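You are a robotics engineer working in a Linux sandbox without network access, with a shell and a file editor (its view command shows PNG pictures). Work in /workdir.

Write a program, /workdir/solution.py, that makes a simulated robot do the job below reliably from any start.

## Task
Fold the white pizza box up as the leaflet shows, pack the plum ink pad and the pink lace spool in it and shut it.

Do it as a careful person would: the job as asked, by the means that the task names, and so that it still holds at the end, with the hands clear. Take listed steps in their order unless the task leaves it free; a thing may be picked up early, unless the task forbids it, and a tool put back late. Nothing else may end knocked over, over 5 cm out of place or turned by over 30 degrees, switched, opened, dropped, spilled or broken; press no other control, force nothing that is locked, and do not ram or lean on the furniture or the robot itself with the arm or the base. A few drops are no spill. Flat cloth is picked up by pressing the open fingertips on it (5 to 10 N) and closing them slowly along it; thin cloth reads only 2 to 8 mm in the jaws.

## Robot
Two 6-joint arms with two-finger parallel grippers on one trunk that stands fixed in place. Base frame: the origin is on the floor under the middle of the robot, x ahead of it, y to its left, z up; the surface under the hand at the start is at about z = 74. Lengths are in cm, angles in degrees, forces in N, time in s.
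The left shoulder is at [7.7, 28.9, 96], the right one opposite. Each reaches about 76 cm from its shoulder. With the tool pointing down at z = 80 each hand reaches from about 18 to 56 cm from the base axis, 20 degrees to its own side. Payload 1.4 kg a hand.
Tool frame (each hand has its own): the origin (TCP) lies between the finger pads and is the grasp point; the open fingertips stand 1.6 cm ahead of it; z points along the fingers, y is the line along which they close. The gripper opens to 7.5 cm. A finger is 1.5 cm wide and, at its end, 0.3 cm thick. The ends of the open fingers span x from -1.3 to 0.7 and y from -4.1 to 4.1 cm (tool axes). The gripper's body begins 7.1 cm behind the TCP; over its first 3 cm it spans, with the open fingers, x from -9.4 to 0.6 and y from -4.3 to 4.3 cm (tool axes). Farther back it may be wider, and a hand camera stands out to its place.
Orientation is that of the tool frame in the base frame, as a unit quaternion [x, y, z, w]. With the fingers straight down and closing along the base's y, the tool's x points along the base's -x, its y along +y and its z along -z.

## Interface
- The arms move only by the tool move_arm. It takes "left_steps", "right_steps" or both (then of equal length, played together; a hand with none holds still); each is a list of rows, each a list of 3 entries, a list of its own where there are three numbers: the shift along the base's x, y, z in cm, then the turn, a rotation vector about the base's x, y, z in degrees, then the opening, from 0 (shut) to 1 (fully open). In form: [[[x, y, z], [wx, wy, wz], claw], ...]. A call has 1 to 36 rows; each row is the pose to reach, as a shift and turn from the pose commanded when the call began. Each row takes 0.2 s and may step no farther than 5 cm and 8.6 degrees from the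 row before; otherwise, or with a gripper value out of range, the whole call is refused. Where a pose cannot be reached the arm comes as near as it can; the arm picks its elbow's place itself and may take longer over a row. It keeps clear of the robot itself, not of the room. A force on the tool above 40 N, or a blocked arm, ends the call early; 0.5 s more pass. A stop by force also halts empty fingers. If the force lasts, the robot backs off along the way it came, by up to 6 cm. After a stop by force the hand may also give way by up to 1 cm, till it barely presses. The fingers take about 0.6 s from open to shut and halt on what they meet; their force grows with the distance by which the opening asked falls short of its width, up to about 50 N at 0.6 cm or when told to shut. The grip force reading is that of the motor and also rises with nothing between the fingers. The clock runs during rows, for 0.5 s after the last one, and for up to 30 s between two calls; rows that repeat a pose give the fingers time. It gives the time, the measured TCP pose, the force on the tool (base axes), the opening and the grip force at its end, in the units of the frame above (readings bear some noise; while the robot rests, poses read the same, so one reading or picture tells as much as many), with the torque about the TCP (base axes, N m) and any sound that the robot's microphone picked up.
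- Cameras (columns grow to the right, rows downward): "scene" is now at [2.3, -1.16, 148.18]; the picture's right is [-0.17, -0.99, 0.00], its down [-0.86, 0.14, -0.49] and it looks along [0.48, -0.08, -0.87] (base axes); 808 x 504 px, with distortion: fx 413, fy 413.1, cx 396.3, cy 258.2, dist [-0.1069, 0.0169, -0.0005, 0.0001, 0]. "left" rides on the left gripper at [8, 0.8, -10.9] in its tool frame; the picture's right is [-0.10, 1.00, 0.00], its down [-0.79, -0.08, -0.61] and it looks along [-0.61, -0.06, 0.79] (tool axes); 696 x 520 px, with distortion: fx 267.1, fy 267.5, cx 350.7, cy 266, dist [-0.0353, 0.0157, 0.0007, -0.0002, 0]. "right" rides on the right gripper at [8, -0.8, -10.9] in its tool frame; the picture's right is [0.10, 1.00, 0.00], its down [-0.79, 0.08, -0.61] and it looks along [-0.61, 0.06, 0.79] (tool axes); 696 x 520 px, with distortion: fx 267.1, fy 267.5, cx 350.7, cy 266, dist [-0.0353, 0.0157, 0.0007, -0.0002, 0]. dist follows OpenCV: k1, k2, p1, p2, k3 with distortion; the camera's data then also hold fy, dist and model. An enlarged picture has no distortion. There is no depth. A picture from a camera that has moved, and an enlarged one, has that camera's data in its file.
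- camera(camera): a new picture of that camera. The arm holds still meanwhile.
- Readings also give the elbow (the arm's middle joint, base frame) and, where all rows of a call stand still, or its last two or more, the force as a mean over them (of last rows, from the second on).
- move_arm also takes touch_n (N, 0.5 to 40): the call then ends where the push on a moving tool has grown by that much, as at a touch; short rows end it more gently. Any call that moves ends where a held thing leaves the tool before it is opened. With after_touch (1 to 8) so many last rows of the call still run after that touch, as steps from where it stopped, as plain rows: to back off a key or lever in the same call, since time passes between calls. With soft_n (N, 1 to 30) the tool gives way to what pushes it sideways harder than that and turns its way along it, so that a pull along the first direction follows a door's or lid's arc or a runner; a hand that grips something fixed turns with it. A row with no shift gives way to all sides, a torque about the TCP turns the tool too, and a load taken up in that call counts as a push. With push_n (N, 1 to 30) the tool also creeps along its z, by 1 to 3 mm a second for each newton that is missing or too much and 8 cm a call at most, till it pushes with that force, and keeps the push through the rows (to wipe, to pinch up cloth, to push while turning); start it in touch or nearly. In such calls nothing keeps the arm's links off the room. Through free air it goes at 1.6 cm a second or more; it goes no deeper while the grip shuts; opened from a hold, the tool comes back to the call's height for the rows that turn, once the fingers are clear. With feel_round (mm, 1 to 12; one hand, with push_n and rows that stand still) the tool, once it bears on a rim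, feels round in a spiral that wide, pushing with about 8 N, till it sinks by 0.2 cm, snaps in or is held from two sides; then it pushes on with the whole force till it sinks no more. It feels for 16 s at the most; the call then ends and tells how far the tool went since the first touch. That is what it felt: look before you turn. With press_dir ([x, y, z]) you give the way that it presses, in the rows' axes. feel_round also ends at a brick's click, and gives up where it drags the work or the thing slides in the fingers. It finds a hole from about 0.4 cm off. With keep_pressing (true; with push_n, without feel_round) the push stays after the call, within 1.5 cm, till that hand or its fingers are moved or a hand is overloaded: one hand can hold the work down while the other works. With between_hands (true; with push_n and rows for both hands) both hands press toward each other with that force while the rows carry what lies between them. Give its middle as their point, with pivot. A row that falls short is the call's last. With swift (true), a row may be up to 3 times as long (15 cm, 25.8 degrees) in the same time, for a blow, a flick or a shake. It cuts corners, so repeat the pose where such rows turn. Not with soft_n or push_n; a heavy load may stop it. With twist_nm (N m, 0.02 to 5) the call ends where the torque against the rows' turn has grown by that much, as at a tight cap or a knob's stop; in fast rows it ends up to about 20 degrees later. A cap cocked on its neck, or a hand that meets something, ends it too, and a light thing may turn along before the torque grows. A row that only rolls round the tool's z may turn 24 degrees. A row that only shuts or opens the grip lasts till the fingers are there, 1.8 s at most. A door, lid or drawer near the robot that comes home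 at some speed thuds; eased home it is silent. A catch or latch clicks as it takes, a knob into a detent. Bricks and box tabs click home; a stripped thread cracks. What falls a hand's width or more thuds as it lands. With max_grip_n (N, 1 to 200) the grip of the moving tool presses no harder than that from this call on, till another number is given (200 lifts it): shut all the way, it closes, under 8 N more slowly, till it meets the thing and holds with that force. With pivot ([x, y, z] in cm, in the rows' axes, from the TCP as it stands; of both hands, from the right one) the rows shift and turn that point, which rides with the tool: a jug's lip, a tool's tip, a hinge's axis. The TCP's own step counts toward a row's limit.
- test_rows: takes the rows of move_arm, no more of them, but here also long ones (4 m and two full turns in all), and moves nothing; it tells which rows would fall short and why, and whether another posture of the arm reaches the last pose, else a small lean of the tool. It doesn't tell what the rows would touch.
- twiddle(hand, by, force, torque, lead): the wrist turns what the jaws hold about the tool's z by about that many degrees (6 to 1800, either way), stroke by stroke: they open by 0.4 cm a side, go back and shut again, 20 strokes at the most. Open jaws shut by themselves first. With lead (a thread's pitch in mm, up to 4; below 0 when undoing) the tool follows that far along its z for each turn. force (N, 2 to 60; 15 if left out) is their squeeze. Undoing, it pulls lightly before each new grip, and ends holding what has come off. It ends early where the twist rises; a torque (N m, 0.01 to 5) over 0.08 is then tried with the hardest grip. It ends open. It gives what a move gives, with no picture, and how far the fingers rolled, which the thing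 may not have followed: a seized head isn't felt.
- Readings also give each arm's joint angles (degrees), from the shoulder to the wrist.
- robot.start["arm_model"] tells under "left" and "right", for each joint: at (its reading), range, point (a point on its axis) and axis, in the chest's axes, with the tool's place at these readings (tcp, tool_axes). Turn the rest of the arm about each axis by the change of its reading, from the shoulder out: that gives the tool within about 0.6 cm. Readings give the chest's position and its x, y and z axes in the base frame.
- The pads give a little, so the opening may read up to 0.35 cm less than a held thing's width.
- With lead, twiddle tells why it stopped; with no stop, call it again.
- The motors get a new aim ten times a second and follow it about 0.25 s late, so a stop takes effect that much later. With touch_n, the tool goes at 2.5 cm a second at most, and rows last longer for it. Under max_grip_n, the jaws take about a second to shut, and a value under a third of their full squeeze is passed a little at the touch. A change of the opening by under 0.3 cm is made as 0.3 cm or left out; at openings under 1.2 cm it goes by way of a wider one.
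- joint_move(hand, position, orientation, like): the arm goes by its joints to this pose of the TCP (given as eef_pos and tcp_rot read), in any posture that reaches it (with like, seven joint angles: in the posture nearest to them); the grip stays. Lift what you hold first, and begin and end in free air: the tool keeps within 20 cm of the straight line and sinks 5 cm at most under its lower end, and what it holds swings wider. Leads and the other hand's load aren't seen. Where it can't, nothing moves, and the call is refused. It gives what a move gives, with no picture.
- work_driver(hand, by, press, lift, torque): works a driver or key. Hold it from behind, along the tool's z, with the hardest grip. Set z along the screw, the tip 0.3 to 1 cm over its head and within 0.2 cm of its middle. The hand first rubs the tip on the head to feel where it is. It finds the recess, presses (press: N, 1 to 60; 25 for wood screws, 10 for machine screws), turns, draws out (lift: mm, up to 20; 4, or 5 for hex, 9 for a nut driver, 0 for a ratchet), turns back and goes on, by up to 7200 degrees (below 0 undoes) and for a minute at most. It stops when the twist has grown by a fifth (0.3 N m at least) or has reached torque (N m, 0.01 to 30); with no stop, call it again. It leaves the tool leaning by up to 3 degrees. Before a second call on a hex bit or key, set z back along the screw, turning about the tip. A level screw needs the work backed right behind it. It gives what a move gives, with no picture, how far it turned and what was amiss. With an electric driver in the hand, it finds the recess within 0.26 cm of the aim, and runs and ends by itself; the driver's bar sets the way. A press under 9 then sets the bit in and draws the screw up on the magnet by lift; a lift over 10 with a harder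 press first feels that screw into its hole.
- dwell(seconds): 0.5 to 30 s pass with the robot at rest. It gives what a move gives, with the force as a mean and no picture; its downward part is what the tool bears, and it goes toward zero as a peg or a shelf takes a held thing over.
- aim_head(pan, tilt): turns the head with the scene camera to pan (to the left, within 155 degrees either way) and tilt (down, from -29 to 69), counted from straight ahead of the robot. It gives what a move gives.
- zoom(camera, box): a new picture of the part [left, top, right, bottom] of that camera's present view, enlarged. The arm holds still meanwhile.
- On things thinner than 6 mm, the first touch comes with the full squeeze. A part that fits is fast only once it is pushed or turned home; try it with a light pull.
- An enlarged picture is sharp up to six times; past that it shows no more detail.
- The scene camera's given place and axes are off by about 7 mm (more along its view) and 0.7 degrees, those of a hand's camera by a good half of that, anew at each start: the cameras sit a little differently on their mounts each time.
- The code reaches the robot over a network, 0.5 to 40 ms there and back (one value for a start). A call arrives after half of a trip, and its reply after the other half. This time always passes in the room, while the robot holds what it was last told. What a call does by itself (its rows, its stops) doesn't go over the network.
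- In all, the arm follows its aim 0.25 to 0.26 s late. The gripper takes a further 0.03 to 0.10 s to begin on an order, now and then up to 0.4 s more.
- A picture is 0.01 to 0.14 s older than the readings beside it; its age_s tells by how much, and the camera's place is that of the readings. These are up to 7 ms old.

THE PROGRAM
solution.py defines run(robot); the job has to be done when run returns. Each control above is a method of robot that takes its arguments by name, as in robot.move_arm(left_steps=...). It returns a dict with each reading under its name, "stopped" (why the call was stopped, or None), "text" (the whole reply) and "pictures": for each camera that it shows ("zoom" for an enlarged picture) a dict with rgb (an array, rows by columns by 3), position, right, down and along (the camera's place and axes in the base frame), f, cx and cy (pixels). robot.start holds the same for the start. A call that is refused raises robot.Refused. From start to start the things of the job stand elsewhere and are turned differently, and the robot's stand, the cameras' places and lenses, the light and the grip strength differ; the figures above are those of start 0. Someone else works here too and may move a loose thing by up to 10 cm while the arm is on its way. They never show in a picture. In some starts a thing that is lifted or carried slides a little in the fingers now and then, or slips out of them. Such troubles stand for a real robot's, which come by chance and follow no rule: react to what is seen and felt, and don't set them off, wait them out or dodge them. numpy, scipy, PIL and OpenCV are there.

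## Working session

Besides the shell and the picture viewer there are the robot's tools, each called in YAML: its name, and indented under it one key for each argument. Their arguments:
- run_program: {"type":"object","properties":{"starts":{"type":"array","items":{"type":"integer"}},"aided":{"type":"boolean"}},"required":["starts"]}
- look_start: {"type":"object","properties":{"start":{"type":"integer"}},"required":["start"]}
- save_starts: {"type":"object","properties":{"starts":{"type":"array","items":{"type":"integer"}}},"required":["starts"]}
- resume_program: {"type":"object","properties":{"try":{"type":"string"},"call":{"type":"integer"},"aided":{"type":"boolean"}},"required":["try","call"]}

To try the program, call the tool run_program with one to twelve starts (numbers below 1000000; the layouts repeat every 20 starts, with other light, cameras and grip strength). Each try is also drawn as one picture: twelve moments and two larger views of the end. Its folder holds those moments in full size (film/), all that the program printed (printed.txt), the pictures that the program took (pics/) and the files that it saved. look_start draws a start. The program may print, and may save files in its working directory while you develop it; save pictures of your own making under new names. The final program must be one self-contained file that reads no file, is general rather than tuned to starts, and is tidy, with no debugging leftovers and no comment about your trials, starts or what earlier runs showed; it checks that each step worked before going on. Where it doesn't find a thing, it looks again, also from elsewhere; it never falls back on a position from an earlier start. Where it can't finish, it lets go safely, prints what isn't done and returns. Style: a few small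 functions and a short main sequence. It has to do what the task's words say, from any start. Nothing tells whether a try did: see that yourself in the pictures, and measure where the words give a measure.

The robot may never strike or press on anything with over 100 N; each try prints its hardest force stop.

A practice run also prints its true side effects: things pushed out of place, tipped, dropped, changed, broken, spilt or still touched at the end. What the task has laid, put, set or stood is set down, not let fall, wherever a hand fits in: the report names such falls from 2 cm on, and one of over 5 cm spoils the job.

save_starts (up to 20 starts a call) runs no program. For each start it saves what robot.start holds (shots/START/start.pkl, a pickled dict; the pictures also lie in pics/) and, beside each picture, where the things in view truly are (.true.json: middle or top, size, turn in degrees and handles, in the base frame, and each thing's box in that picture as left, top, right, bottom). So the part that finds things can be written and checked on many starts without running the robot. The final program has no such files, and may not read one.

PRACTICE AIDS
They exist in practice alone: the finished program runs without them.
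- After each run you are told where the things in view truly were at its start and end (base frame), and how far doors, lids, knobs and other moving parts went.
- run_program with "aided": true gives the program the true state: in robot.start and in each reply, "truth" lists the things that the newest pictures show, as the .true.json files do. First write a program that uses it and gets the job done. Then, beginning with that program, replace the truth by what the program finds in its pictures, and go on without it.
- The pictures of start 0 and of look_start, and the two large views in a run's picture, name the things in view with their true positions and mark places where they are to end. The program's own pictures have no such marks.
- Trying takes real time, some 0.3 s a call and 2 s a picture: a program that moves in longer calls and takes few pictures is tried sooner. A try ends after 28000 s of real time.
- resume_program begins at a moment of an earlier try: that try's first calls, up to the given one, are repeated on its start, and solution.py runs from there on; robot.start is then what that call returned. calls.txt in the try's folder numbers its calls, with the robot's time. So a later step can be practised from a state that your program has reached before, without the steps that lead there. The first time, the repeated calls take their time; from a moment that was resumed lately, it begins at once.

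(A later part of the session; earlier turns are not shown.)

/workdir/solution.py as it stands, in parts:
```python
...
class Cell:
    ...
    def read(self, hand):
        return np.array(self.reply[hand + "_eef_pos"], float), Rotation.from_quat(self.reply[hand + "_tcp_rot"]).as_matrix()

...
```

run_program:
  starts: [245,255,246,250]
  aided: true

```text
start 245: the program ran to its end; ended at 1199 s after 470 calls; force stops 0; side effects: none; picture: runs/135_start245/film.png
truly, at the start (base frame, cm): white pizza box middle [45.8, 4.9, 74.1], turned -164.0 degrees; plum ink pad middle [49.7, 37.6, 74.8], turned -108.0 degrees; white pizza box inside top [45.8, 4.7, 74.3], turned -164.0 degrees; pink lace spool middle [46.2, -35.1, 74.9], turned -99.0 degrees; white pizza box right back ear middle [37.9, -8.0, 74.1], turned to 0.0 degrees (shut 90.0, open 0.0); white pizza box right front ear middle [32.3, 12.0, 74.1], turned to -0.0 degrees (shut 90.0, open 0.0); white pizza box right lid wing middle [41.6, -17.5, 74.1], turned to 0.0 degrees (shut 90.0, open 0.0); white pizza box right side middle [35.1, 1.9, 74.1], turned to 0.0 degrees (shut 90.0, open 0.0); white pizza box wall top middle [42.3, 17.5, 74.1], turned to -0.0 degrees (shut 90.0, open 0.0); white pizza box front wall middle [43.0, 14.8, 74.1], turned to -0.0 degrees (shut 90.0, open 0.0); white pizza box inner wall middle [41.6, 20.1, 74.1], turned to 0.0 degrees (shut 90.0, open 0.0); white pizza box back wall middle [48.6, -5.1, 74.1], turned to -0.0 degrees (shut 90.0, open 0.0); white pizza box lid middle [51.2, -14.5, 74.1], turned to 0.0 degrees (shut 90.0, open 0.0); white pizza box left front ear middle [53.6, 17.9, 74.1], turned to -0.0 degrees (shut 90.0,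 open 0.0); white pizza box lid flap middle [53.7, -23.5, 74.1], turned to 0.0 degrees (shut 90.0, open 0.0); white pizza box left side middle [56.5, 7.8, 74.1], turned to 0.0 degrees (shut 90.0, open 0.0)
truly, at the end (base frame, cm): white pizza box middle [44.8, 5.8, 74.1], turned -176.0 degrees; plum ink pad middle [47.8, 8.7, 75.1], turned 98.0 degrees; white pizza box wall top middle [44.2, 13.4, 79.0], turned to 89.8 degrees (shut 90.0, open 0.0); white pizza box front wall middle [44.2, 13.7, 76.6], turned to 89.5 degrees (shut 90.0, open 0.0); white pizza box inner wall middle [44.3, 13.1, 76.6], turned to 90.7 degrees (shut 90.0, open 0.0); white pizza box lid flap middle [44.3, 12.6, 76.3], turned to 83.1 degrees (shut 90.0, open 0.0); white pizza box right side middle [36.2, 5.2, 76.6], turned to 91.2 degrees (shut 90.0, open 0.0); white pizza box right lid wing middle [36.7, 4.7, 76.8], turned to 91.6 degrees (shut 90.0, open 0.0); white pizza box lid middle [44.9, 5.1, 78.6], turned to 95.0 degrees (shut 90.0, open 0.0); pink t-shirt middle [66.5, 55.7, 76.2], its own corners (two of the hem, then the upper outer ends) [[68.8, 50.6, 74.3], [65.9, 56.1, 74.2], [72.7, 58.9, 74.1], [55.0, 51.3, 74.1]], the middle of its top edge [63.0, 60.2, 74.2], 22% lying open
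truly, parts that move: white pizza box right back ear turns from 90 (shut) to 0 (open) degrees: 0 at the start, -77.7 to 151.6 on the way, 90.1 at the end; white pizza box right front ear turns from 90 (shut) to 0 (open) degrees: -0 at the start, -77.8 to 152.2 on the way, 89.6 at the end; white pizza box right lid wing turns from 90 (shut) to 0 (open) degrees: 0 at the start, 0 to 155.5 on the way, 91.6 at the end; white pizza box right side turns from 90 (shut) to 0 (open) degrees: 0 at the start, 0 to 160.6 on the way, 91.2 at the end; white pizza box wall top turns from 90 (shut) to 0 (open) degrees: -0 at the start, -0.1 to 96.1 on the way, 89.8 at the end; white pizza box front wall turns from 90 (shut) to 0 (open) degrees: -0 at the start, -1.1 to 91.4 on the way, 89.5 at the end; white pizza box inner wall turns from 90 (shut) to 0 (open) degrees: 0 at the start, 0 to 110.4 on the way, 90.7 at the end; white pizza box back wall turns from 90 (shut) to 0 (open) degrees: -0 at the start, -2.1 to 90.6 on the way, 87.5 at the end
packed plum ink pad [(array([2.62, 3.02, 1.1 ]), np.float64(90.0))]
packed plum ink pad [(array([2.55, 2.13, 1.1 ]), np.float64(90.0))]
packed pink lace spool [(array([-1.88, -3.98,  1.2 ]), np.float64(-73.0))]
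ALL DONE 470

start 255: the program ran to its end; ended at 1113 s after 433 calls; force stops 0; side effects: none; picture: runs/135_start255/film.png
truly, at the start (base frame, cm): white pizza box middle [26.8, 3.4, 74.1], turned -161.0 degrees; plum ink pad middle [32.6, 37.9, 74.8], turned -57.0 degrees; white pizza box inside top [26.9, 3.3, 74.3], turned -161.0 degrees; pink lace spool middle [37.7, -35.1, 74.9], turned -106.0 degrees; white pizza box left front ear middle [33.9, 16.9, 74.1], turned to -0.0 degrees (shut 90.0, open 0.0); white pizza box front wall middle [23.5, 13.2, 74.1], turned to -0.0 degrees (shut 90.0, open 0.0); white pizza box wall top middle [22.6, 15.8, 74.1], turned to -0.0 degrees (shut 90.0, open 0.0); white pizza box inner wall middle [21.7, 18.3, 74.1], turned to 0.0 degrees (shut 90.0, open 0.0); white pizza box left side middle [37.3, 7.0, 74.1], turned to 0.0 degrees (shut 90.0, open 0.0); white pizza box right side middle [16.4, -0.1, 74.1], turned to 0.0 degrees (shut 90.0, open 0.0); white pizza box left back ear middle [40.6, -2.7, 74.1], turned to 0.0 degrees (shut 90.0, open 0.0); white pizza box lid flap middle [36.4, -24.5, 74.1], turned to 0.0 degrees (shut 90.0, open 0.0); white pizza box back wall middle [30.2, -6.3, 74.1], turned to -0.0 degrees (shut 90.0, open 0.0); white pizza box right back ear middle [19.7, -9.9, 74.1], turned to 0.0 degrees (shut 90.0, open 0.0); white pizza box right lid wing middle [23.9, -19.2, 74.1], turned to 0.0 degrees (shut 90.0, open 0.0); white pizza box left lid wing middle [42.9, -12.7, 74.1], turned to 0.0 degrees (shut 90.0, open 0.0)
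truly, at the end (base frame, cm): white pizza box middle [44.1, 5.5, 74.1], turned -179.0 degrees; plum ink pad middle [46.5, 7.8, 75.1], turned -89.0 degrees; pink lace spool middle [42.1, 1.6, 75.2], turned -106.0 degrees; pink t-shirt middle [51.5, 55.7, 76.2], its own corners (two of the hem, then the upper outer ends) [[53.8, 50.6, 74.3], [50.9, 56.1, 74.2], [57.7, 58.9, 74.1], [40.0, 51.3, 74.1]], the middle of its top edge [48.0, 60.2, 74.2], 22% lying open; white pizza box wall top middle [44.0, 13.1, 79.0], turned to 87.9 degrees (shut 90.0, open 0.0); white pizza box front wall middle [44.0, 13.4, 76.6], turned to 89.4 degrees (shut 90.0, open 0.0); white pizza box inner wall middle [44.0, 12.7, 76.6], turned to 91.3 degrees (shut 90.0, open 0.0); white pizza box lid flap middle [44.0, 12.2, 76.3], turned to 84.7 degrees (shut 90.0, open 0.0); white pizza box right side middle [35.5, 5.4, 76.6], turned to 91.4 degrees (shut 90.0, open 0.0); white pizza box right lid wing middle [36.0, 4.9, 76.8], turned to 92.3 degrees (shut 90.0, open 0.0); white pizza box lid middle [44.1, 4.8, 78.6], turned to 95.0 degrees (shut 90.0, open 0.0)
truly, parts that move: white pizza box left front ear turns from 90 (shut) to 0 (open) degrees: -0 at the start, -73 to 152.8 on the way, 89.6 at the end; white pizza box front wall turns from 90 (shut) to 0 (open) degrees: -0 at the start, -1.9 to 91.4 on the way, 89.4 at the end; white pizza box wall top turns from 90 (shut) to 0 (open) degrees: -0 at the start, -0.1 to 89.6 on the way, 87.9 at the end; white pizza box inner wall turns from 90 (shut) to 0 (open) degrees: 0 at the start, 0 to 108.4 on the way, 91.3 at the end; white pizza box left side turns from 90 (shut) to 0 (open) degrees: 0 at the start, 0 to 159.1 on the way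, 91.4 at the end; white pizza box right side turns from 90 (shut) to 0 (open) degrees: 0 at the start, 0 to 158.1 on the way, 91.4 at the end; white pizza box left back ear turns from 90 (shut) to 0 (open) degrees: 0 at the start, -73 to 152.5 on the way, 89.5 at the end; white pizza box lid flap turns from 90 (shut) to 0 (open) degrees: 0 at the start, -6.9 to 109.8 on the way, 84.7 at the end
packed plum ink pad [(array([2.66, 3.25, 1.1 ]), np.float64(-90.0))]
packed plum ink pad [(array([2.4, 2.2, 1.1]), np.float64(-89.0))]
packed pink lace spool [(array([-2. , -3.9,  1.2]), np.float64(-106.0))]
ALL DONE 433

start 246: the program ran to its end; ended at 1219 s after 469 calls; force stops 0; side effects: none; picture: runs/135_start246/film.png
truly, at the start (base frame, cm): white pizza box middle [51.1, 12.4, 74.1], turned -169.0 degrees; plum ink pad middle [57.1, 42.5, 74.8], turned -116.0 degrees; white pizza box inside top [51.2, 12.2, 74.3], turned -169.0 degrees; pink lace spool middle [50.6, -30.6, 74.9], turned -113.0 degrees; white pizza box right front ear middle [38.3, 20.5, 74.1], turned to -0.0 degrees (shut 90.0, open 0.0); white pizza box right side middle [40.3, 10.2, 74.1], turned to 0.0 degrees (shut 90.0, open 0.0); white pizza box front wall middle [49.1, 22.5, 74.1], turned to -0.0 degrees (shut 90.0, open 0.0); white pizza box wall top middle [48.6, 25.2, 74.1], turned to -0.0 degrees (shut 90.0, open 0.0); white pizza box inner wall middle [48.1, 27.8, 74.1], turned to 0.0 degrees (shut 90.0, open 0.0); white pizza box right back ear middle [42.3, 0.1, 74.1], turned to 0.0 degrees (shut 90.0, open 0.0); white pizza box back wall middle [53.2, 2.2, 74.1], turned to -0.0 degrees (shut 90.0, open 0.0); white pizza box left front ear middle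 [59.9, 24.8, 74.1], turned to -0.0 degrees (shut 90.0, open 0.0); white pizza box left side middle [62.0, 14.5, 74.1], turned to 0.0 degrees (shut 90.0, open 0.0); white pizza box right lid wing middle [45.3, -9.6, 74.1], turned to 0.0 degrees (shut 90.0, open 0.0); white pizza box left back ear middle [64.0, 4.5, 74.1], turned to 0.0 degrees (shut 90.0, open 0.0); white pizza box lid middle [55.1, -7.4, 74.1], turned to 0.0 degrees (shut 90.0, open 0.0)
truly, at the end (base frame, cm): white pizza box middle [40.7, 6.1, 74.1], turned -178.0 degrees; plum ink pad middle [43.5, 9.0, 75.1], turned 94.0 degrees; white pizza box wall top middle [40.4, 13.7, 79.0], turned to 86.3 degrees (shut 90.0, open 0.0); white pizza box front wall middle [40.4, 14.0, 76.6], turned to 89.4 degrees (shut 90.0, open 0.0); white pizza box inner wall middle [40.4, 13.3, 76.6], turned to 93.0 degrees (shut 90.0, open 0.0); white pizza box lid flap middle [40.4, 12.9, 76.4], turned to 84.9 degrees (shut 90.0, open 0.0); white pizza box right side middle [32.1, 5.7, 76.6], turned to 90.4 degrees (shut 90.0, open 0.0); white pizza box right lid wing middle [32.7, 5.3, 76.8], turned to 92.9 degrees (shut 90.0, open 0.0); white pizza box lid middle [40.8, 5.4, 78.7], turned to 94.7 degrees (shut 90.0, open 0.0)
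truly, parts that move: white pizza box right front ear turns from 90 (shut) to 0 (open) degrees: -0 at the start, -48.8 to 152.5 on the way, 89.6 at the end; white pizza box right side turns from 90 (shut) to 0 (open) degrees: 0 at the start, 0 to 151.7 on the way, 90.4 at the end; white pizza box front wall turns from 90 (shut) to 0 (open) degrees: -0 at the start, -0.2 to 91.4 on the way, 89.4 at the end; white pizza box wall top turns from 90 (shut) to 0 (open) degrees: -0 at the start, -0.1 to 89.1 on the way, 86.3 at the end; white pizza box inner wall turns from 90 (shut) to 0 (open) degrees: 0 at the start, 0 to 109.3 on the way, 93 at the end; white pizza box right back ear turns from 90 (shut) to 0 (open) degrees: 0 at the start, -48.7 to 151.9 on the way, 90 at the end; white pizza box back wall turns from 90 (shut) to 0 (open) degrees: -0 at the start, -1.6 to 90.6 on the way, 87.5 at the end; white pizza box left front ear turns from 90 (shut) to 0 (open) degrees: -0 at the start, -74.8 to 152.6 on the way, 89.6 at the end
packed plum ink pad [(array([2.27, 3.41, 1.1 ]), np.float64(90.0))]
packed plum ink pad [(array([2.48, 2.26, 1.1 ]), np.float64(90.0))]
packed pink lace spool [(array([-2.1, -3.8,  1.2]), np.float64(-74.0))]
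ALL DONE 469

start 250: the program ran to its end; ended at 1258 s after 509 calls; force stops 0; side effects: none; picture: runs/135_start250/film.png
truly, at the start (base frame, cm): white pizza box middle [28.1, 0.2, 74.1], turned -177.0 degrees; plum ink pad middle [35.9, 26.4, 74.8], turned -66.0 degrees; white pizza box inside top [28.1, 0.0, 74.3], turned -177.0 degrees; pink lace spool middle [32.1, -37.6, 74.9], turned -82.0 degrees; white pizza box back wall middle [28.7, -10.2, 74.1], turned to -0.0 degrees (shut 90.0, open 0.0); white pizza box front wall middle [27.6, 10.5, 74.1], turned to -0.0 degrees (shut 90.0, open 0.0); white pizza box wall top middle [27.4, 13.2, 74.1], turned to -0.0 degrees (shut 90.0, open 0.0); white pizza box inner wall middle [27.3, 15.9, 74.1], turned to 0.0 degrees (shut 90.0, open 0.0); white pizza box left front ear middle [38.6, 11.2, 74.1], turned to -0.0 degrees (shut 90.0, open 0.0); white pizza box lid middle [29.2, -19.9, 74.1], turned to 0.0 degrees (shut 90.0, open 0.0); white pizza box left back ear middle [39.7, -9.5, 74.1], turned to 0.0 degrees (shut 90.0, open 0.0); white pizza box left lid wing middle [39.2, -19.7, 74.1], turned to 0.0 degrees (shut 90.0, open 0.0); white pizza box right back ear middle [17.6, -10.7, 74.1], turned to 0.0 degrees (shut 90.0, open 0.0); white pizza box left side middle [39.2, 0.7, 74.1], turned to 0.0 degrees (shut 90.0, open 0.0); white pizza box right lid wing middle [19.2, -20.8, 74.1], turned to 0.0 degrees (shut 90.0, open 0.0); white pizza box right front ear middle [16.5, 10.1, 74.1], turned to -0.0 degrees (shut 90.0, open 0.0)
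truly, at the end (base frame, cm): white pizza box middle [38.7, 4.6, 74.1], turned -175.0 degrees; plum ink pad middle [41.1, 7.1, 75.1], turned -84.0 degrees; white pizza box inside top [38.7, 4.5, 74.3], turned -175.0 degrees; pink t-shirt middle [51.5, 50.7, 76.2], its own corners (two of the hem, then the upper outer ends) [[53.8, 45.6, 74.3], [50.9, 51.1, 74.2], [57.7, 53.9, 74.1], [40.0, 46.3, 74.1]], the middle of its top edge [48.0, 55.2, 74.2], 22% lying open; white pizza box wall top middle [38.1, 12.2, 79.0], turned to 87.2 degrees (shut 90.0, open 0.0); white pizza box front wall middle [38.0, 12.5, 76.6], turned to 89.4 degrees (shut 90.0, open 0.0); white pizza box inner wall middle [38.1, 11.8, 76.6], turned to 92.0 degrees (shut 90.0, open 0.0); white pizza box lid flap middle [38.1, 11.4, 76.3], turned to 84.7 degrees (shut 90.0, open 0.0); white pizza box lid middle [38.7, 3.9, 78.6], turned to 95.0 degrees (shut 90.0, open 0.0); white pizza box right side middle [30.1, 3.9, 76.6], turned to 91.0 degrees (shut 90.0, open 0.0); white pizza box right lid wing middle [30.6, 3.5, 76.8], turned to 92.0 degrees (shut 90.0, open 0.0); white pizza box back wall middle [39.3, -3.4, 76.6], turned to 87.5 degrees (shut 90.0, open 0.0); white pizza box left side middle [47.3, 5.3, 76.6], turned to 91.3 degrees (shut 90.0, open 0.0)
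truly, parts that move: white pizza box back wall turns from 90 (shut) to 0 (open) degrees: -0 at the start, -1.2 to 90.5 on the way, 87.5 at the end; white pizza box front wall turns from 90 (shut) to 0 (open) degrees: -0 at the start, -1.3 to 91.5 on the way, 89.4 at the end; white pizza box wall top turns from 90 (shut) to 0 (open) degrees: -0 at the start, -0.1 to 90.3 on the way, 87.2 at the end; white pizza box inner wall turns from 90 (shut) to 0 (open) degrees: 0 at the start, 0 to 106.8 on the way, 92 at the end; white pizza box left front ear turns from 90 (shut) to 0 (open) degrees: -0 at the start, -70.9 to 152.2 on the way, 89.6 at the end; white pizza box lid turns from 90 (shut) to 0 (open) degrees: 0 at the start, -0.3 to 95 on the way, 95 at the end; white pizza box left back ear turns from 90 (shut) to 0 (open) degrees: 0 at the start, -70.9 to 152 on the way, 90 at the end; white pizza box left lid wing turns from 90 (shut) to 0 (open) degrees: 0 at the start, 0 to 154.2 on the way, 91.9 at the end
packed plum ink pad [(array([2.6 , 3.11, 1.1 ]), np.float64(-90.0))]
packed plum ink pad [(array([2.6, 2.3, 1.1]), np.float64(-89.0))]
packed pink lace spool [(array([-2.06, -3.68,  1.2 ]), np.float64(-88.0))]
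ALL DONE 509
```

```bash
cd /workdir && cp -r src bak/src_135 && cat src/*.py > solution.py && python3 -c "import ast;ast.parse(open('solution.py').read())" && grep -c "" solution.py && grep -n "pickle\|DBG\|open(" solution.py; cat dev/sheet.py
```

```text
1703
import sys,glob,cv2,numpy as np
rows=[]
for d in sorted(sum((glob.glob(f'/workdir/runs/{p}*') for p in sys.argv[1:]),[])):
    zs=sorted(glob.glob(d+'/pics/*zoom.png'),key=lambda s:int(s.split('/')[-1].split('_')[0]))
    ims=[cv2.resize(cv2.imread(z),(400,250),interpolation=cv2.INTER_AREA) for z in (zs[-2],zs[-1])]
    cv2.putText(ims[0],d.split('/')[-1],(5,20),0,0.6,(0,0,255),2); rows.append(np.hstack(ims))
if len(rows)%2: rows.append(rows[0]*0)
cv2.imwrite('/workdir/dev/sheet.png',np.vstack([np.hstack(rows[i:i+2]) for i in range(0,len(rows),2)]))
```

run_program:
  starts: [7005,7015,7006,7000,7010,7012,7013,7018,7019,7004,7001,7016]

```text
start 7005: the program ran to its end; ended at 1143 s after 448 calls; force stops 0; side effects: none; picture: runs/136_start7005/film.png
truly, at the start (base frame, cm): white pizza box middle [45.8, 4.9, 74.1], turned -164.0 degrees; plum ink pad middle [49.7, 37.6, 74.8], turned -108.0 degrees; white pizza box inside top [45.8, 4.7, 74.3], turned -164.0 degrees; pink lace spool middle [46.2, -35.1, 74.9], turned -99.0 degrees; white pizza box right front ear middle [32.3, 12.0, 74.1], turned to -0.0 degrees (shut 90.0, open 0.0); white pizza box right side middle [35.1, 1.9, 74.1], turned to 0.0 degrees (shut 90.0, open 0.0); white pizza box wall top middle [42.3, 17.5, 74.1], turned to -0.0 degrees (shut 90.0, open 0.0); white pizza box front wall middle [43.0, 14.8, 74.1], turned to -0.0 degrees (shut 90.0, open 0.0); white pizza box inner wall middle [41.6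, 20.1, 74.1], turned to 0.0 degrees (shut 90.0, open 0.0); white pizza box right back ear middle [37.9, -8.0, 74.1], turned to 0.0 degrees (shut 90.0, open 0.0); white pizza box left front ear middle [53.6, 18.0, 74.1], turned to -0.0 degrees (shut 90.0, open 0.0); white pizza box back wall middle [48.6, -5.1, 74.1], turned to -0.0 degrees (shut 90.0, open 0.0); white pizza box left side middle [56.5, 7.9, 74.1], turned to 0.0 degrees (shut 90.0, open 0.0); white pizza box right lid wing middle [41.6, -17.5, 74.1], turned to 0.0 degrees (shut 90.0, open 0.0); white pizza box lid flap middle [53.7, -23.5, 74.1], turned to 0.0 degrees (shut 90.0, open 0.0); white pizza box left back ear middle [59.2, -2.0, 74.1], turned to 0.0 degrees (shut 90.0, open 0.0)
truly, at the end (base frame, cm): white pizza box middle [44.5, 6.4, 74.1], turned -173.0 degrees; plum ink pad middle [46.8, 8.6, 75.1], turned 97.0 degrees; white pizza box wall top middle [43.6, 13.9, 79.0], turned to 87.6 degrees (shut 90.0, open 0.0); white pizza box front wall middle [43.6, 14.3, 76.6], turned to 89.4 degrees (shut 90.0, open 0.0); white pizza box inner wall middle [43.7, 13.6, 76.6], turned to 91.7 degrees (shut 90.0, open 0.0); white pizza box lid flap middle [43.7, 13.1, 76.3], turned to 84.4 degrees (shut 90.0, open 0.0); white pizza box right side middle [36.0, 5.4, 76.6], turned to 91.1 degrees (shut 90.0, open 0.0); white pizza box right lid wing middle [36.5, 4.9, 76.8], turned to 91.9 degrees (shut 90.0, open 0.0); white pizza box lid middle [44.6, 5.7, 78.6], turned to 95.0 degrees (shut 90.0, open 0.0); pink t-shirt middle [66.5, 55.7, 76.2], its own corners (two of the hem, then the upper outer ends) [[68.8, 50.7, 74.3], [65.9, 56.1, 74.2], [72.7, 59.0, 74.1], [55.0, 51.3, 74.1]], the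 middle of its top edge [63.0, 60.3, 74.2], 22% lying open
truly, parts that move: white pizza box right front ear turns from 90 (shut) to 0 (open) degrees: -0 at the start, -75 to 152.7 on the way, 89.6 at the end; white pizza box right side turns from 90 (shut) to 0 (open) degrees: 0 at the start, 0 to 159.7 on the way, 91.1 at the end; white pizza box wall top turns from 90 (shut) to 0 (open) degrees: -0 at the start, -0.1 to 89.3 on the way, 87.6 at the end; white pizza box front wall turns from 90 (shut) to 0 (open) degrees: -0 at the start, -0.5 to 91.5 on the way, 89.4 at the end; white pizza box inner wall turns from 90 (shut) to 0 (open) degrees: 0 at the start, 0 to 108.5 on the way, 91.7 at the end; white pizza box right back ear turns from 90 (shut) to 0 (open) degrees: 0 at the start, -74.9 to 151.7 on the way, 90 at the end; white pizza box left front ear turns from 90 (shut) to 0 (open) degrees: -0 at the start, -73.7 to 152.6 on the way, 89.6 at the end; white pizza box back wall turns from 90 (shut) to 0 (open) degrees: -0 at the start, -2.2 to 90.5 on the way, 87.5 at the end

start 7015: the program ran to its end; ended at 1132 s after 441 calls; force stops 0; side effects: none; picture: runs/136_start7015/film.png
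truly, at the start (base frame, cm): white pizza box middle [26.8, 3.4, 74.1], turned -161.0 degrees; plum ink pad middle [32.6, 37.9, 74.8], turned -57.0 degrees; white pizza box inside top [26.9, 3.3, 74.3], turned -161.0 degrees; pink lace spool middle [37.7, -35.1, 74.9], turned -106.0 degrees; white pizza box left front ear middle [33.9, 16.9, 74.1], turned to -0.0 degrees (shut 90.0, open 0.0); white pizza box left side middle [37.3, 7.0, 74.1], turned to 0.0 degrees (shut 90.0, open 0.0); white pizza box wall top middle [22.6, 15.8, 74.1], turned to -0.0 degrees (shut 90.0, open 0.0); white pizza box front wall middle [23.5, 13.2, 74.1], turned to -0.0 degrees (shut 90.0, open 0.0); white pizza box inner wall middle [21.7, 18.3, 74.1], turned to 0.0 degrees (shut 90.0, open 0.0); white pizza box back wall middle [30.2, -6.3, 74.1], turned to -0.0 degrees (shut 90.0, open 0.0); white pizza box right back ear middle [19.7, -9.9, 74.1], turned to 0.0 degrees (shut 90.0, open 0.0); white pizza box lid middle [33.3, -15.6, 74.1], turned to 0.0 degrees (shut 90.0, open 0.0); white pizza box right side middle [16.4, -0.1, 74.1], turned to 0.0 degrees (shut 90.0, open 0.0); white pizza box right lid wing middle [23.9, -19.2, 74.1], turned to 0.0 degrees (shut 90.0, open 0.0); white pizza box left back ear middle [40.6, -2.7, 74.1], turned to 0.0 degrees (shut 90.0, open 0.0); white pizza box left lid wing middle [42.9, -12.7, 74.1], turned to 0.0 degrees (shut 90.0, open 0.0)
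truly, at the end (base frame, cm): white pizza box middle [43.5, 6.5, 74.1], turned -179.0 degrees; plum ink pad middle [46.0, 8.6, 75.1], turned -88.0 degrees; pink lace spool middle [41.1, 2.6, 75.2], turned -105.0 degrees; pink t-shirt middle [51.5, 55.7, 76.2], its own corners (two of the hem, then the upper outer ends) [[53.8, 50.6, 74.3], [50.9, 56.1, 74.2], [57.7, 58.9, 74.1], [40.0, 51.3, 74.1]], the middle of its top edge [48.0, 60.2, 74.2], 22% lying open; white pizza box wall top middle [43.3, 14.1, 79.0], turned to 88.6 degrees (shut 90.0, open 0.0); white pizza box front wall middle [43.3, 14.5, 76.6], turned to 89.4 degrees (shut 90.0, open 0.0); white pizza box inner wall middle [43.3, 13.8, 76.6], turned to 90.6 degrees (shut 90.0, open 0.0); white pizza box lid flap middle [43.4, 13.3, 76.3], turned to 84.6 degrees (shut 90.0, open 0.0); white pizza box right side middle [34.9, 6.4, 76.6], turned to 91.5 degrees (shut 90.0, open 0.0); white pizza box right lid wing middle [35.4, 5.9, 76.8], turned to 92.5 degrees (shut 90.0, open 0.0); white pizza box lid middle [43.5, 5.8, 78.6], turned to 95.0 degrees (shut 90.0, open 0.0)
truly, parts that move: white pizza box left front ear turns from 90 (shut) to 0 (open) degrees: -0 at the start, -71.2 to 152.7 on the way, 89.6 at the end; white pizza box left side turns from 90 (shut) to 0 (open) degrees: 0 at the start, 0 to 158.5 on the way, 91.5 at the end; white pizza box wall top turns from 90 (shut) to 0 (open) degrees: -0 at the start, -0.1 to 97.2 on the way, 88.6 at the end; white pizza box front wall turns from 90 (shut) to 0 (open) degrees: -0 at the start, -1.2 to 91.5 on the way, 89.4 at the end; white pizza box inner wall turns from 90 (shut) to 0 (open) degrees: 0 at the start, 0 to 109.1 on the way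, 90.6 at the end; white pizza box back wall turns from 90 (shut) to 0 (open) degrees: -0 at the start, -1.4 to 90.5 on the way, 87.5 at the end; white pizza box right back ear turns from 90 (shut) to 0 (open) degrees: 0 at the start, -72.1 to 151.7 on the way, 90 at the end; white pizza box lid turns from 90 (shut) to 0 (open) degrees: 0 at the start, -0.6 to 95 on the way, 95 at the end
Broke off an attempt to stand the near side up: out of reach, approached as far as the arm can: row 25 (row 25: the arm would meet the robot's body; short by 0.8 cm and 0.0 degrees)

start 7006: the program ran to its end; ended at 1145 s after 448 calls; force stops 0; side effects: none; picture: runs/136_start7006/film.png
truly, at the start (base frame, cm): white pizza box middle [51.1, 12.4, 74.1], turned -169.0 degrees; plum ink pad middle [57.1, 42.5, 74.8], turned -116.0 degrees; white pizza box inside top [51.2, 12.2, 74.3], turned -169.0 degrees; pink lace spool middle [50.6, -30.6, 74.9], turned -113.0 degrees; white pizza box inner wall middle [48.1, 27.8, 74.1], turned to 0.0 degrees (shut 90.0, open 0.0); white pizza box wall top middle [48.6, 25.2, 74.1], turned to -0.0 degrees (shut 90.0, open 0.0); white pizza box right front ear middle [38.3, 20.5, 74.1], turned to -0.0 degrees (shut 90.0, open 0.0); white pizza box front wall middle [49.1, 22.5, 74.1], turned to -0.0 degrees (shut 90.0, open 0.0)
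truly, at the end (base frame, cm): white pizza box middle [40.6, 6.5, 74.1], turned -177.0 degrees; plum ink pad middle [43.0, 9.2, 75.1], turned 93.0 degrees; white pizza box wall top middle [40.2, 14.1, 79.0], turned to 86.6 degrees (shut 90.0, open 0.0); white pizza box front wall middle [40.2, 14.4, 76.6], turned to 89.4 degrees (shut 90.0, open 0.0); white pizza box inner wall middle [40.2, 13.7, 76.6], turned to 92.6 degrees (shut 90.0, open 0.0); white pizza box lid flap middle [40.2, 13.3, 76.3], turned to 84.6 degrees (shut 90.0, open 0.0); white pizza box right side middle [32.0, 6.1, 76.6], turned to 91.3 degrees (shut 90.0, open 0.0); white pizza box right lid wing middle [32.5, 5.6, 76.8], turned to 93.0 degrees (shut 90.0, open 0.0); white pizza box lid middle [40.6, 5.8, 78.6], turned to 95.0 degrees (shut 90.0, open 0.0); white pizza box left side middle [49.2, 7.0, 76.6], turned to 91.3 degrees (shut 90.0, open 0.0)
truly, parts that move: white pizza box inner wall turns from 90 (shut) to 0 (open) degrees: 0 at the start, 0 to 109.6 on the way, 92.6 at the end; white pizza box wall top turns from 90 (shut) to 0 (open) degrees: -0 at the start, -0.1 to 90 on the way, 86.6 at the end; white pizza box right front ear turns from 90 (shut) to 0 (open) degrees: -0 at the start, -73 to 152.5 on the way, 89.6 at the end; white pizza box front wall turns from 90 (shut) to 0 (open) degrees: -0 at the start, -1.1 to 91.4 on the way, 89.4 at the end; white pizza box right side turns from 90 (shut) to 0 (open) degrees: 0 at the start, -0.1 to 159.1 on the way, 91.3 at the end; white pizza box left front ear turns from 90 (shut) to 0 (open) degrees: -0 at the start, -71.4 to 152.6 on the way, 89.6 at the end; white pizza box right lid wing turns from 90 (shut) to 0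 (open) degrees: 0 at the start, 0 to 156.1 on the way, 93 at the end; white pizza box lid flap turns from 90 (shut) to 0 (open) degrees: 0 at the start, -9.4 to 112.2 on the way, 84.6 at the end

start 7000: the program ran to its end; ended at 1115 s after 432 calls; force stops 0; side effects: none; picture: runs/136_start7000/film.png
truly, at the start (base frame, cm): white pizza box middle [41.7, 3.4, 74.1], turned -176.0 degrees; plum ink pad middle [51.4, 29.0, 74.8], turned -57.0 degrees; white pizza box inside top [41.7, 3.2, 74.3], turned -176.0 degrees; pink lace spool middle [51.1, -40.3, 74.9], turned -86.0 degrees; white pizza box right lid wing middle [33.2, -17.7, 74.1], turned to 0.0 degrees (shut 90.0, open 0.0); white pizza box right back ear middle [31.4, -7.7, 74.1], turned to 0.0 degrees (shut 90.0, open 0.0); white pizza box right front ear middle [29.9, 13.0, 74.1], turned to -0.0 degrees (shut 90.0, open 0.0); white pizza box right side middle [30.6, 2.6, 74.1], turned to 0.0 degrees (shut 90.0, open 0.0); white pizza box lid middle [43.2, -16.7, 74.1], turned to 0.0 degrees (shut 90.0, open 0.0); white pizza box back wall middle [42.5, -6.9, 74.1], turned to -0.0 degrees (shut 90.0, open 0.0); white pizza box front wall middle [40.9, 13.7, 74.1], turned to -0.0 degrees (shut 90.0, open 0.0); white pizza box wall top middle [40.7, 16.4, 74.1], turned to -0.0 degrees (shut 90.0, open 0.0); white pizza box inner wall middle [40.5, 19.1, 74.1], turned to 0.0 degrees (shut 90.0, open 0.0); white pizza box lid flap middle [43.9, -26.0, 74.1], turned to 0.0 degrees (shut 90.0, open 0.0); white pizza box left lid wing middle [53.2, -16.2, 74.1], turned to 0.0 degrees (shut 90.0, open 0.0); white pizza box left back ear middle [53.5, -6.0, 74.1], turned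 to 0.0 degrees (shut 90.0, open 0.0)
truly, at the end (base frame, cm): white pizza box middle [44.5, 6.7, 74.1], turned -176.0 degrees; plum ink pad middle [47.0, 9.1, 75.1], turned -86.0 degrees; white pizza box wall top middle [44.0, 14.3, 79.0], turned to 89.7 degrees (shut 90.0, open 0.0); white pizza box front wall middle [44.0, 14.6, 76.6], turned to 89.5 degrees (shut 90.0, open 0.0); white pizza box inner wall middle [44.0, 14.0, 76.6], turned to 90.7 degrees (shut 90.0, open 0.0); white pizza box lid flap middle [44.1, 13.5, 76.3], turned to 83.1 degrees (shut 90.0, open 0.0); white pizza box right side middle [35.9, 6.2, 76.6], turned to 91.3 degrees (shut 90.0, open 0.0); white pizza box right lid wing middle [36.4, 5.7, 76.8], turned to 91.7 degrees (shut 90.0, open 0.0); pink t-shirt middle [66.5, 50.7, 76.2], its own corners (two of the hem, then the upper outer ends) [[68.8, 45.6, 74.3], [65.9, 51.1, 74.2], [72.7, 53.9, 74.1], [55.0, 46.3, 74.1]], the middle of its top edge [63.0, 55.2, 74.2], 22% lying open; white pizza box lid middle [44.6, 6.0, 78.6], turned to 95.0 degrees (shut 90.0, open 0.0)
truly, parts that move: white pizza box right lid wing turns from 90 (shut) to 0 (open) degrees: 0 at the start, 0 to 154.9 on the way, 91.7 at the end; white pizza box right back ear turns from 90 (shut) to 0 (open) degrees: 0 at the start, -57.3 to 152.3 on the way, 90.1 at the end; white pizza box right front ear turns from 90 (shut) to 0 (open) degrees: -0 at the start, -57.4 to 152.2 on the way, 89.6 at the end; white pizza box right side turns from 90 (shut) to 0 (open) degrees: 0 at the start, 0 to 154.4 on the way, 91.3 at the end; white pizza box lid turns from 90 (shut) to 0 (open) degrees: 0 at the start, -0.4 to 95 on the way, 95 at the end; white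 pizza box back wall turns from 90 (shut) to 0 (open) degrees: -0 at the start, -1.5 to 90.6 on the way, 87.5 at the end; white pizza box front wall turns from 90 (shut) to 0 (open) degrees: -0 at the start, -1.9 to 91.4 on the way, 89.5 at the end; white pizza box wall top turns from 90 (shut) to 0 (open) degrees: -0 at the start, -0.1 to 90.9 on the way, 89.7 at the end

start 7010: the program ran to its end; ended at 1274 s after 506 calls; force stops 0; side effects: none; picture: runs/136_start7010/film.png
truly, at the start (base frame, cm): white pizza box middle [28.1, 0.2, 74.1], turned -177.0 degrees; plum ink pad middle [35.9, 26.4, 74.8], turned -66.0 degrees; white pizza box inside top [28.1, 0.0, 74.3], turned -177.0 degrees; pink lace spool middle [32.1, -37.6, 74.9], turned -82.0 degrees; white pizza box left lid wing middle [39.2, -19.7, 74.1], turned to 0.0 degrees (shut 90.0, open 0.0); white pizza box lid middle [29.2, -19.9, 74.1], turned to 0.0 degrees (shut 90.0, open 0.0); white pizza box left back ear middle [39.7, -9.5, 74.1], turned to 0.0 degrees (shut 90.0, open 0.0); white pizza box back wall middle [28.7, -10.2, 74.1], turned to -0.0 degrees (shut 90.0, open 0.0); white pizza box front wall middle [27.6, 10.5, 74.1], turned to -0.0 degrees (shut 90.0, open 0.0); white pizza box wall top middle [27.4, 13.2, 74.1], turned to -0.0 degrees (shut 90.0, open 0.0); white pizza box inner wall middle [27.3, 15.9, 74.1], turned to 0.0 degrees (shut 90.0, open 0.0); white pizza box left front ear middle [38.6, 11.2, 74.1], turned to -0.0 degrees (shut 90.0, open 0.0); white pizza box lid flap middle [29.7, -29.3, 74.1], turned to 0.0 degrees (shut 90.0, open 0.0); white pizza box left side middle [39.2, 0.7, 74.1], turned to 0.0 degrees (shut 90.0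, open 0.0); white pizza box right lid wing middle [19.2, -20.8, 74.1], turned to 0.0 degrees (shut 90.0, open 0.0); white pizza box right back ear middle [17.6, -10.7, 74.1], turned to 0.0 degrees (shut 90.0, open 0.0)
truly, at the end (base frame, cm): white pizza box middle [38.9, 4.3, 74.1], turned -174.0 degrees; plum ink pad middle [41.2, 6.7, 75.1], turned -84.0 degrees; white pizza box inside top [38.9, 4.1, 74.3], turned -174.0 degrees; pink t-shirt middle [51.5, 50.7, 76.2], its own corners (two of the hem, then the upper outer ends) [[53.8, 45.6, 74.3], [50.9, 51.1, 74.2], [57.7, 53.9, 74.1], [40.0, 46.3, 74.1]], the middle of its top edge [48.0, 55.2, 74.2], 22% lying open; white pizza box wall top middle [38.1, 11.9, 79.0], turned to 85.9 degrees (shut 90.0, open 0.0); white pizza box front wall middle [38.1, 12.2, 76.6], turned to 89.4 degrees (shut 90.0, open 0.0); white pizza box inner wall middle [38.2, 11.5, 76.6], turned to 93.3 degrees (shut 90.0, open 0.0); white pizza box lid flap middle [38.2, 11.0, 76.3], turned to 84.7 degrees (shut 90.0, open 0.0); white pizza box lid middle [39.0, 3.6, 78.6], turned to 95.0 degrees (shut 90.0, open 0.0); white pizza box right side middle [30.4, 3.4, 76.6], turned to 91.3 degrees (shut 90.0, open 0.0); white pizza box right lid wing middle [30.9, 3.0, 76.8], turned to 92.7 degrees (shut 90.0, open 0.0); white pizza box left side middle [47.5, 5.2, 76.6], turned to 91.3 degrees (shut 90.0, open 0.0); white pizza box left lid wing middle [47.1, 4.6, 76.8], turned to 91.8 degrees (shut 90.0, open 0.0)
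truly, parts that move: white pizza box left lid wing turns from 90 (shut) to 0 (open) degrees: 0 at the start, 0 to 153.8 on the way, 91.8 at the end; white pizza box lid turns from 90 (shut) to 0 (open) degrees: 0 at the start, -0.6 to 95 on the way, 95 at the end; white pizza box left back ear turns from 90 (shut) to 0 (open) degrees: 0 at the start, -71.1 to 152.3 on the way, 90 at the end; white pizza box back wall turns from 90 (shut) to 0 (open) degrees: -0 at the start, -1.3 to 90.6 on the way, 87.5 at the end; white pizza box front wall turns from 90 (shut) to 0 (open) degrees: -0 at the start, -1.1 to 91.4 on the way, 89.4 at the end; white pizza box wall top turns from 90 (shut) to 0 (open) degrees: -0 at the start, -0.1 to 88.7 on the way, 85.9 at the end; white pizza box inner wall turns from 90 (shut) to 0 (open) degrees: 0 at the start, 0 to 108.5 on the way, 93.3 at the end; white pizza box left front ear turns from 90 (shut) to 0 (open) degrees: -0 at the start, -71.2 to 152.5 on the way, 89.6 at the end

start 7012: the program ran to its end; ended at 1230 s after 473 calls; force stops 0; side effects: none; picture: runs/136_start7012/film.png
truly, at the start (base frame, cm): white pizza box middle [43.2, 2.0, 74.1], turned -172.0 degrees; plum ink pad middle [53.0, 27.7, 74.8], turned -77.0 degrees; white pizza box inside top [43.2, 1.9, 74.3], turned -172.0 degrees; pink lace spool middle [51.9, -35.7, 74.9], turned -102.0 degrees; white pizza box right front ear middle [30.8, 10.9, 74.1], turned to -0.0 degrees (shut 90.0, open 0.0); white pizza box right back ear middle [33.7, -9.7, 74.1], turned to 0.0 degrees (shut 90.0, open 0.0); white pizza box right lid wing middle [36.1, -19.6, 74.1], turned to 0.0 degrees (shut 90.0, open 0.0); white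 pizza box right side middle [32.2, 0.5, 74.1], turned to 0.0 degrees (shut 90.0, open 0.0); white pizza box front wall middle [41.7, 12.3, 74.1], turned to -0.0 degrees (shut 90.0, open 0.0); white pizza box wall top middle [41.4, 15.0, 74.1], turned to -0.0 degrees (shut 90.0, open 0.0); white pizza box inner wall middle [41.0, 17.6, 74.1], turned to 0.0 degrees (shut 90.0, open 0.0); white pizza box back wall middle [44.7, -8.2, 74.1], turned to -0.0 degrees (shut 90.0, open 0.0); white pizza box lid middle [46.0, -17.9, 74.1], turned to 0.0 degrees (shut 90.0, open 0.0); white pizza box left front ear middle [52.7, 14.0, 74.1], turned to -0.0 degrees (shut 90.0, open 0.0); white pizza box lid flap middle [47.4, -27.1, 74.1], turned to 0.0 degrees (shut 90.0, open 0.0); white pizza box left side middle [54.2, 3.6, 74.1], turned to 0.0 degrees (shut 90.0, open 0.0)
truly, at the end (base frame, cm): white pizza box middle [44.7, 5.6, 74.1], turned -175.0 degrees; plum ink pad middle [47.0, 8.1, 75.1], turned -85.0 degrees; white pizza box wall top middle [44.0, 13.1, 79.0], turned to 90.0 degrees (shut 90.0, open 0.0); white pizza box front wall middle [44.0, 13.4, 76.6], turned to 89.5 degrees (shut 90.0, open 0.0); white pizza box inner wall middle [44.1, 12.8, 76.6], turned to 90.5 degrees (shut 90.0, open 0.0); white pizza box lid flap middle [44.1, 12.3, 76.3], turned to 83.1 degrees (shut 90.0, open 0.0); white pizza box right side middle [36.1, 4.7, 76.6], turned to 90.0 degrees (shut 90.0, open 0.0); white pizza box right lid wing middle [36.7, 4.3, 76.8], turned to 91.9 degrees (shut 90.0, open 0.0); pink t-shirt middle [66.5, 50.7, 76.2], its own corners (two of the hem, then the upper outer ends) [[68.8, 45.6, 74.3], [65.9, 51.1, 74.2], [72.7, 53.9, 74.1],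 [55.0, 46.3, 74.1]], the middle of its top edge [63.0, 55.2, 74.2], 22% lying open; white pizza box lid middle [44.8, 4.8, 78.6], turned to 95.0 degrees (shut 90.0, open 0.0)
truly, parts that move: white pizza box right front ear turns from 90 (shut) to 0 (open) degrees: -0 at the start, -44.8 to 152.2 on the way, 89.6 at the end; white pizza box right back ear turns from 90 (shut) to 0 (open) degrees: 0 at the start, -44.8 to 151.9 on the way, 90.1 at the end; white pizza box right lid wing turns from 90 (shut) to 0 (open) degrees: 0 at the start, 0 to 155.2 on the way, 91.9 at the end; white pizza box right side turns from 90 (shut) to 0 (open) degrees: 0 at the start, 0 to 150.7 on the way, 90 at the end; white pizza box front wall turns from 90 (shut) to 0 (open) degrees: -0 at the start, -0.4 to 91.4 on the way, 89.5 at the end; white pizza box wall top turns from 90 (shut) to 0 (open) degrees: -0 at the start, -0.1 to 96.7 on the way, 90 at the end; white pizza box inner wall turns from 90 (shut) to 0 (open) degrees: 0 at the start, 0 to 106.5 on the way, 90.5 at the end; white pizza box back wall turns from 90 (shut) to 0 (open) degrees: -0 at the start, -1.6 to 90.6 on the way, 87.6 at the end

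start 7013: the program ran to its end; ended at 1126 s after 449 calls; force stops 0; side effects: none; picture: runs/136_start7013/film.png
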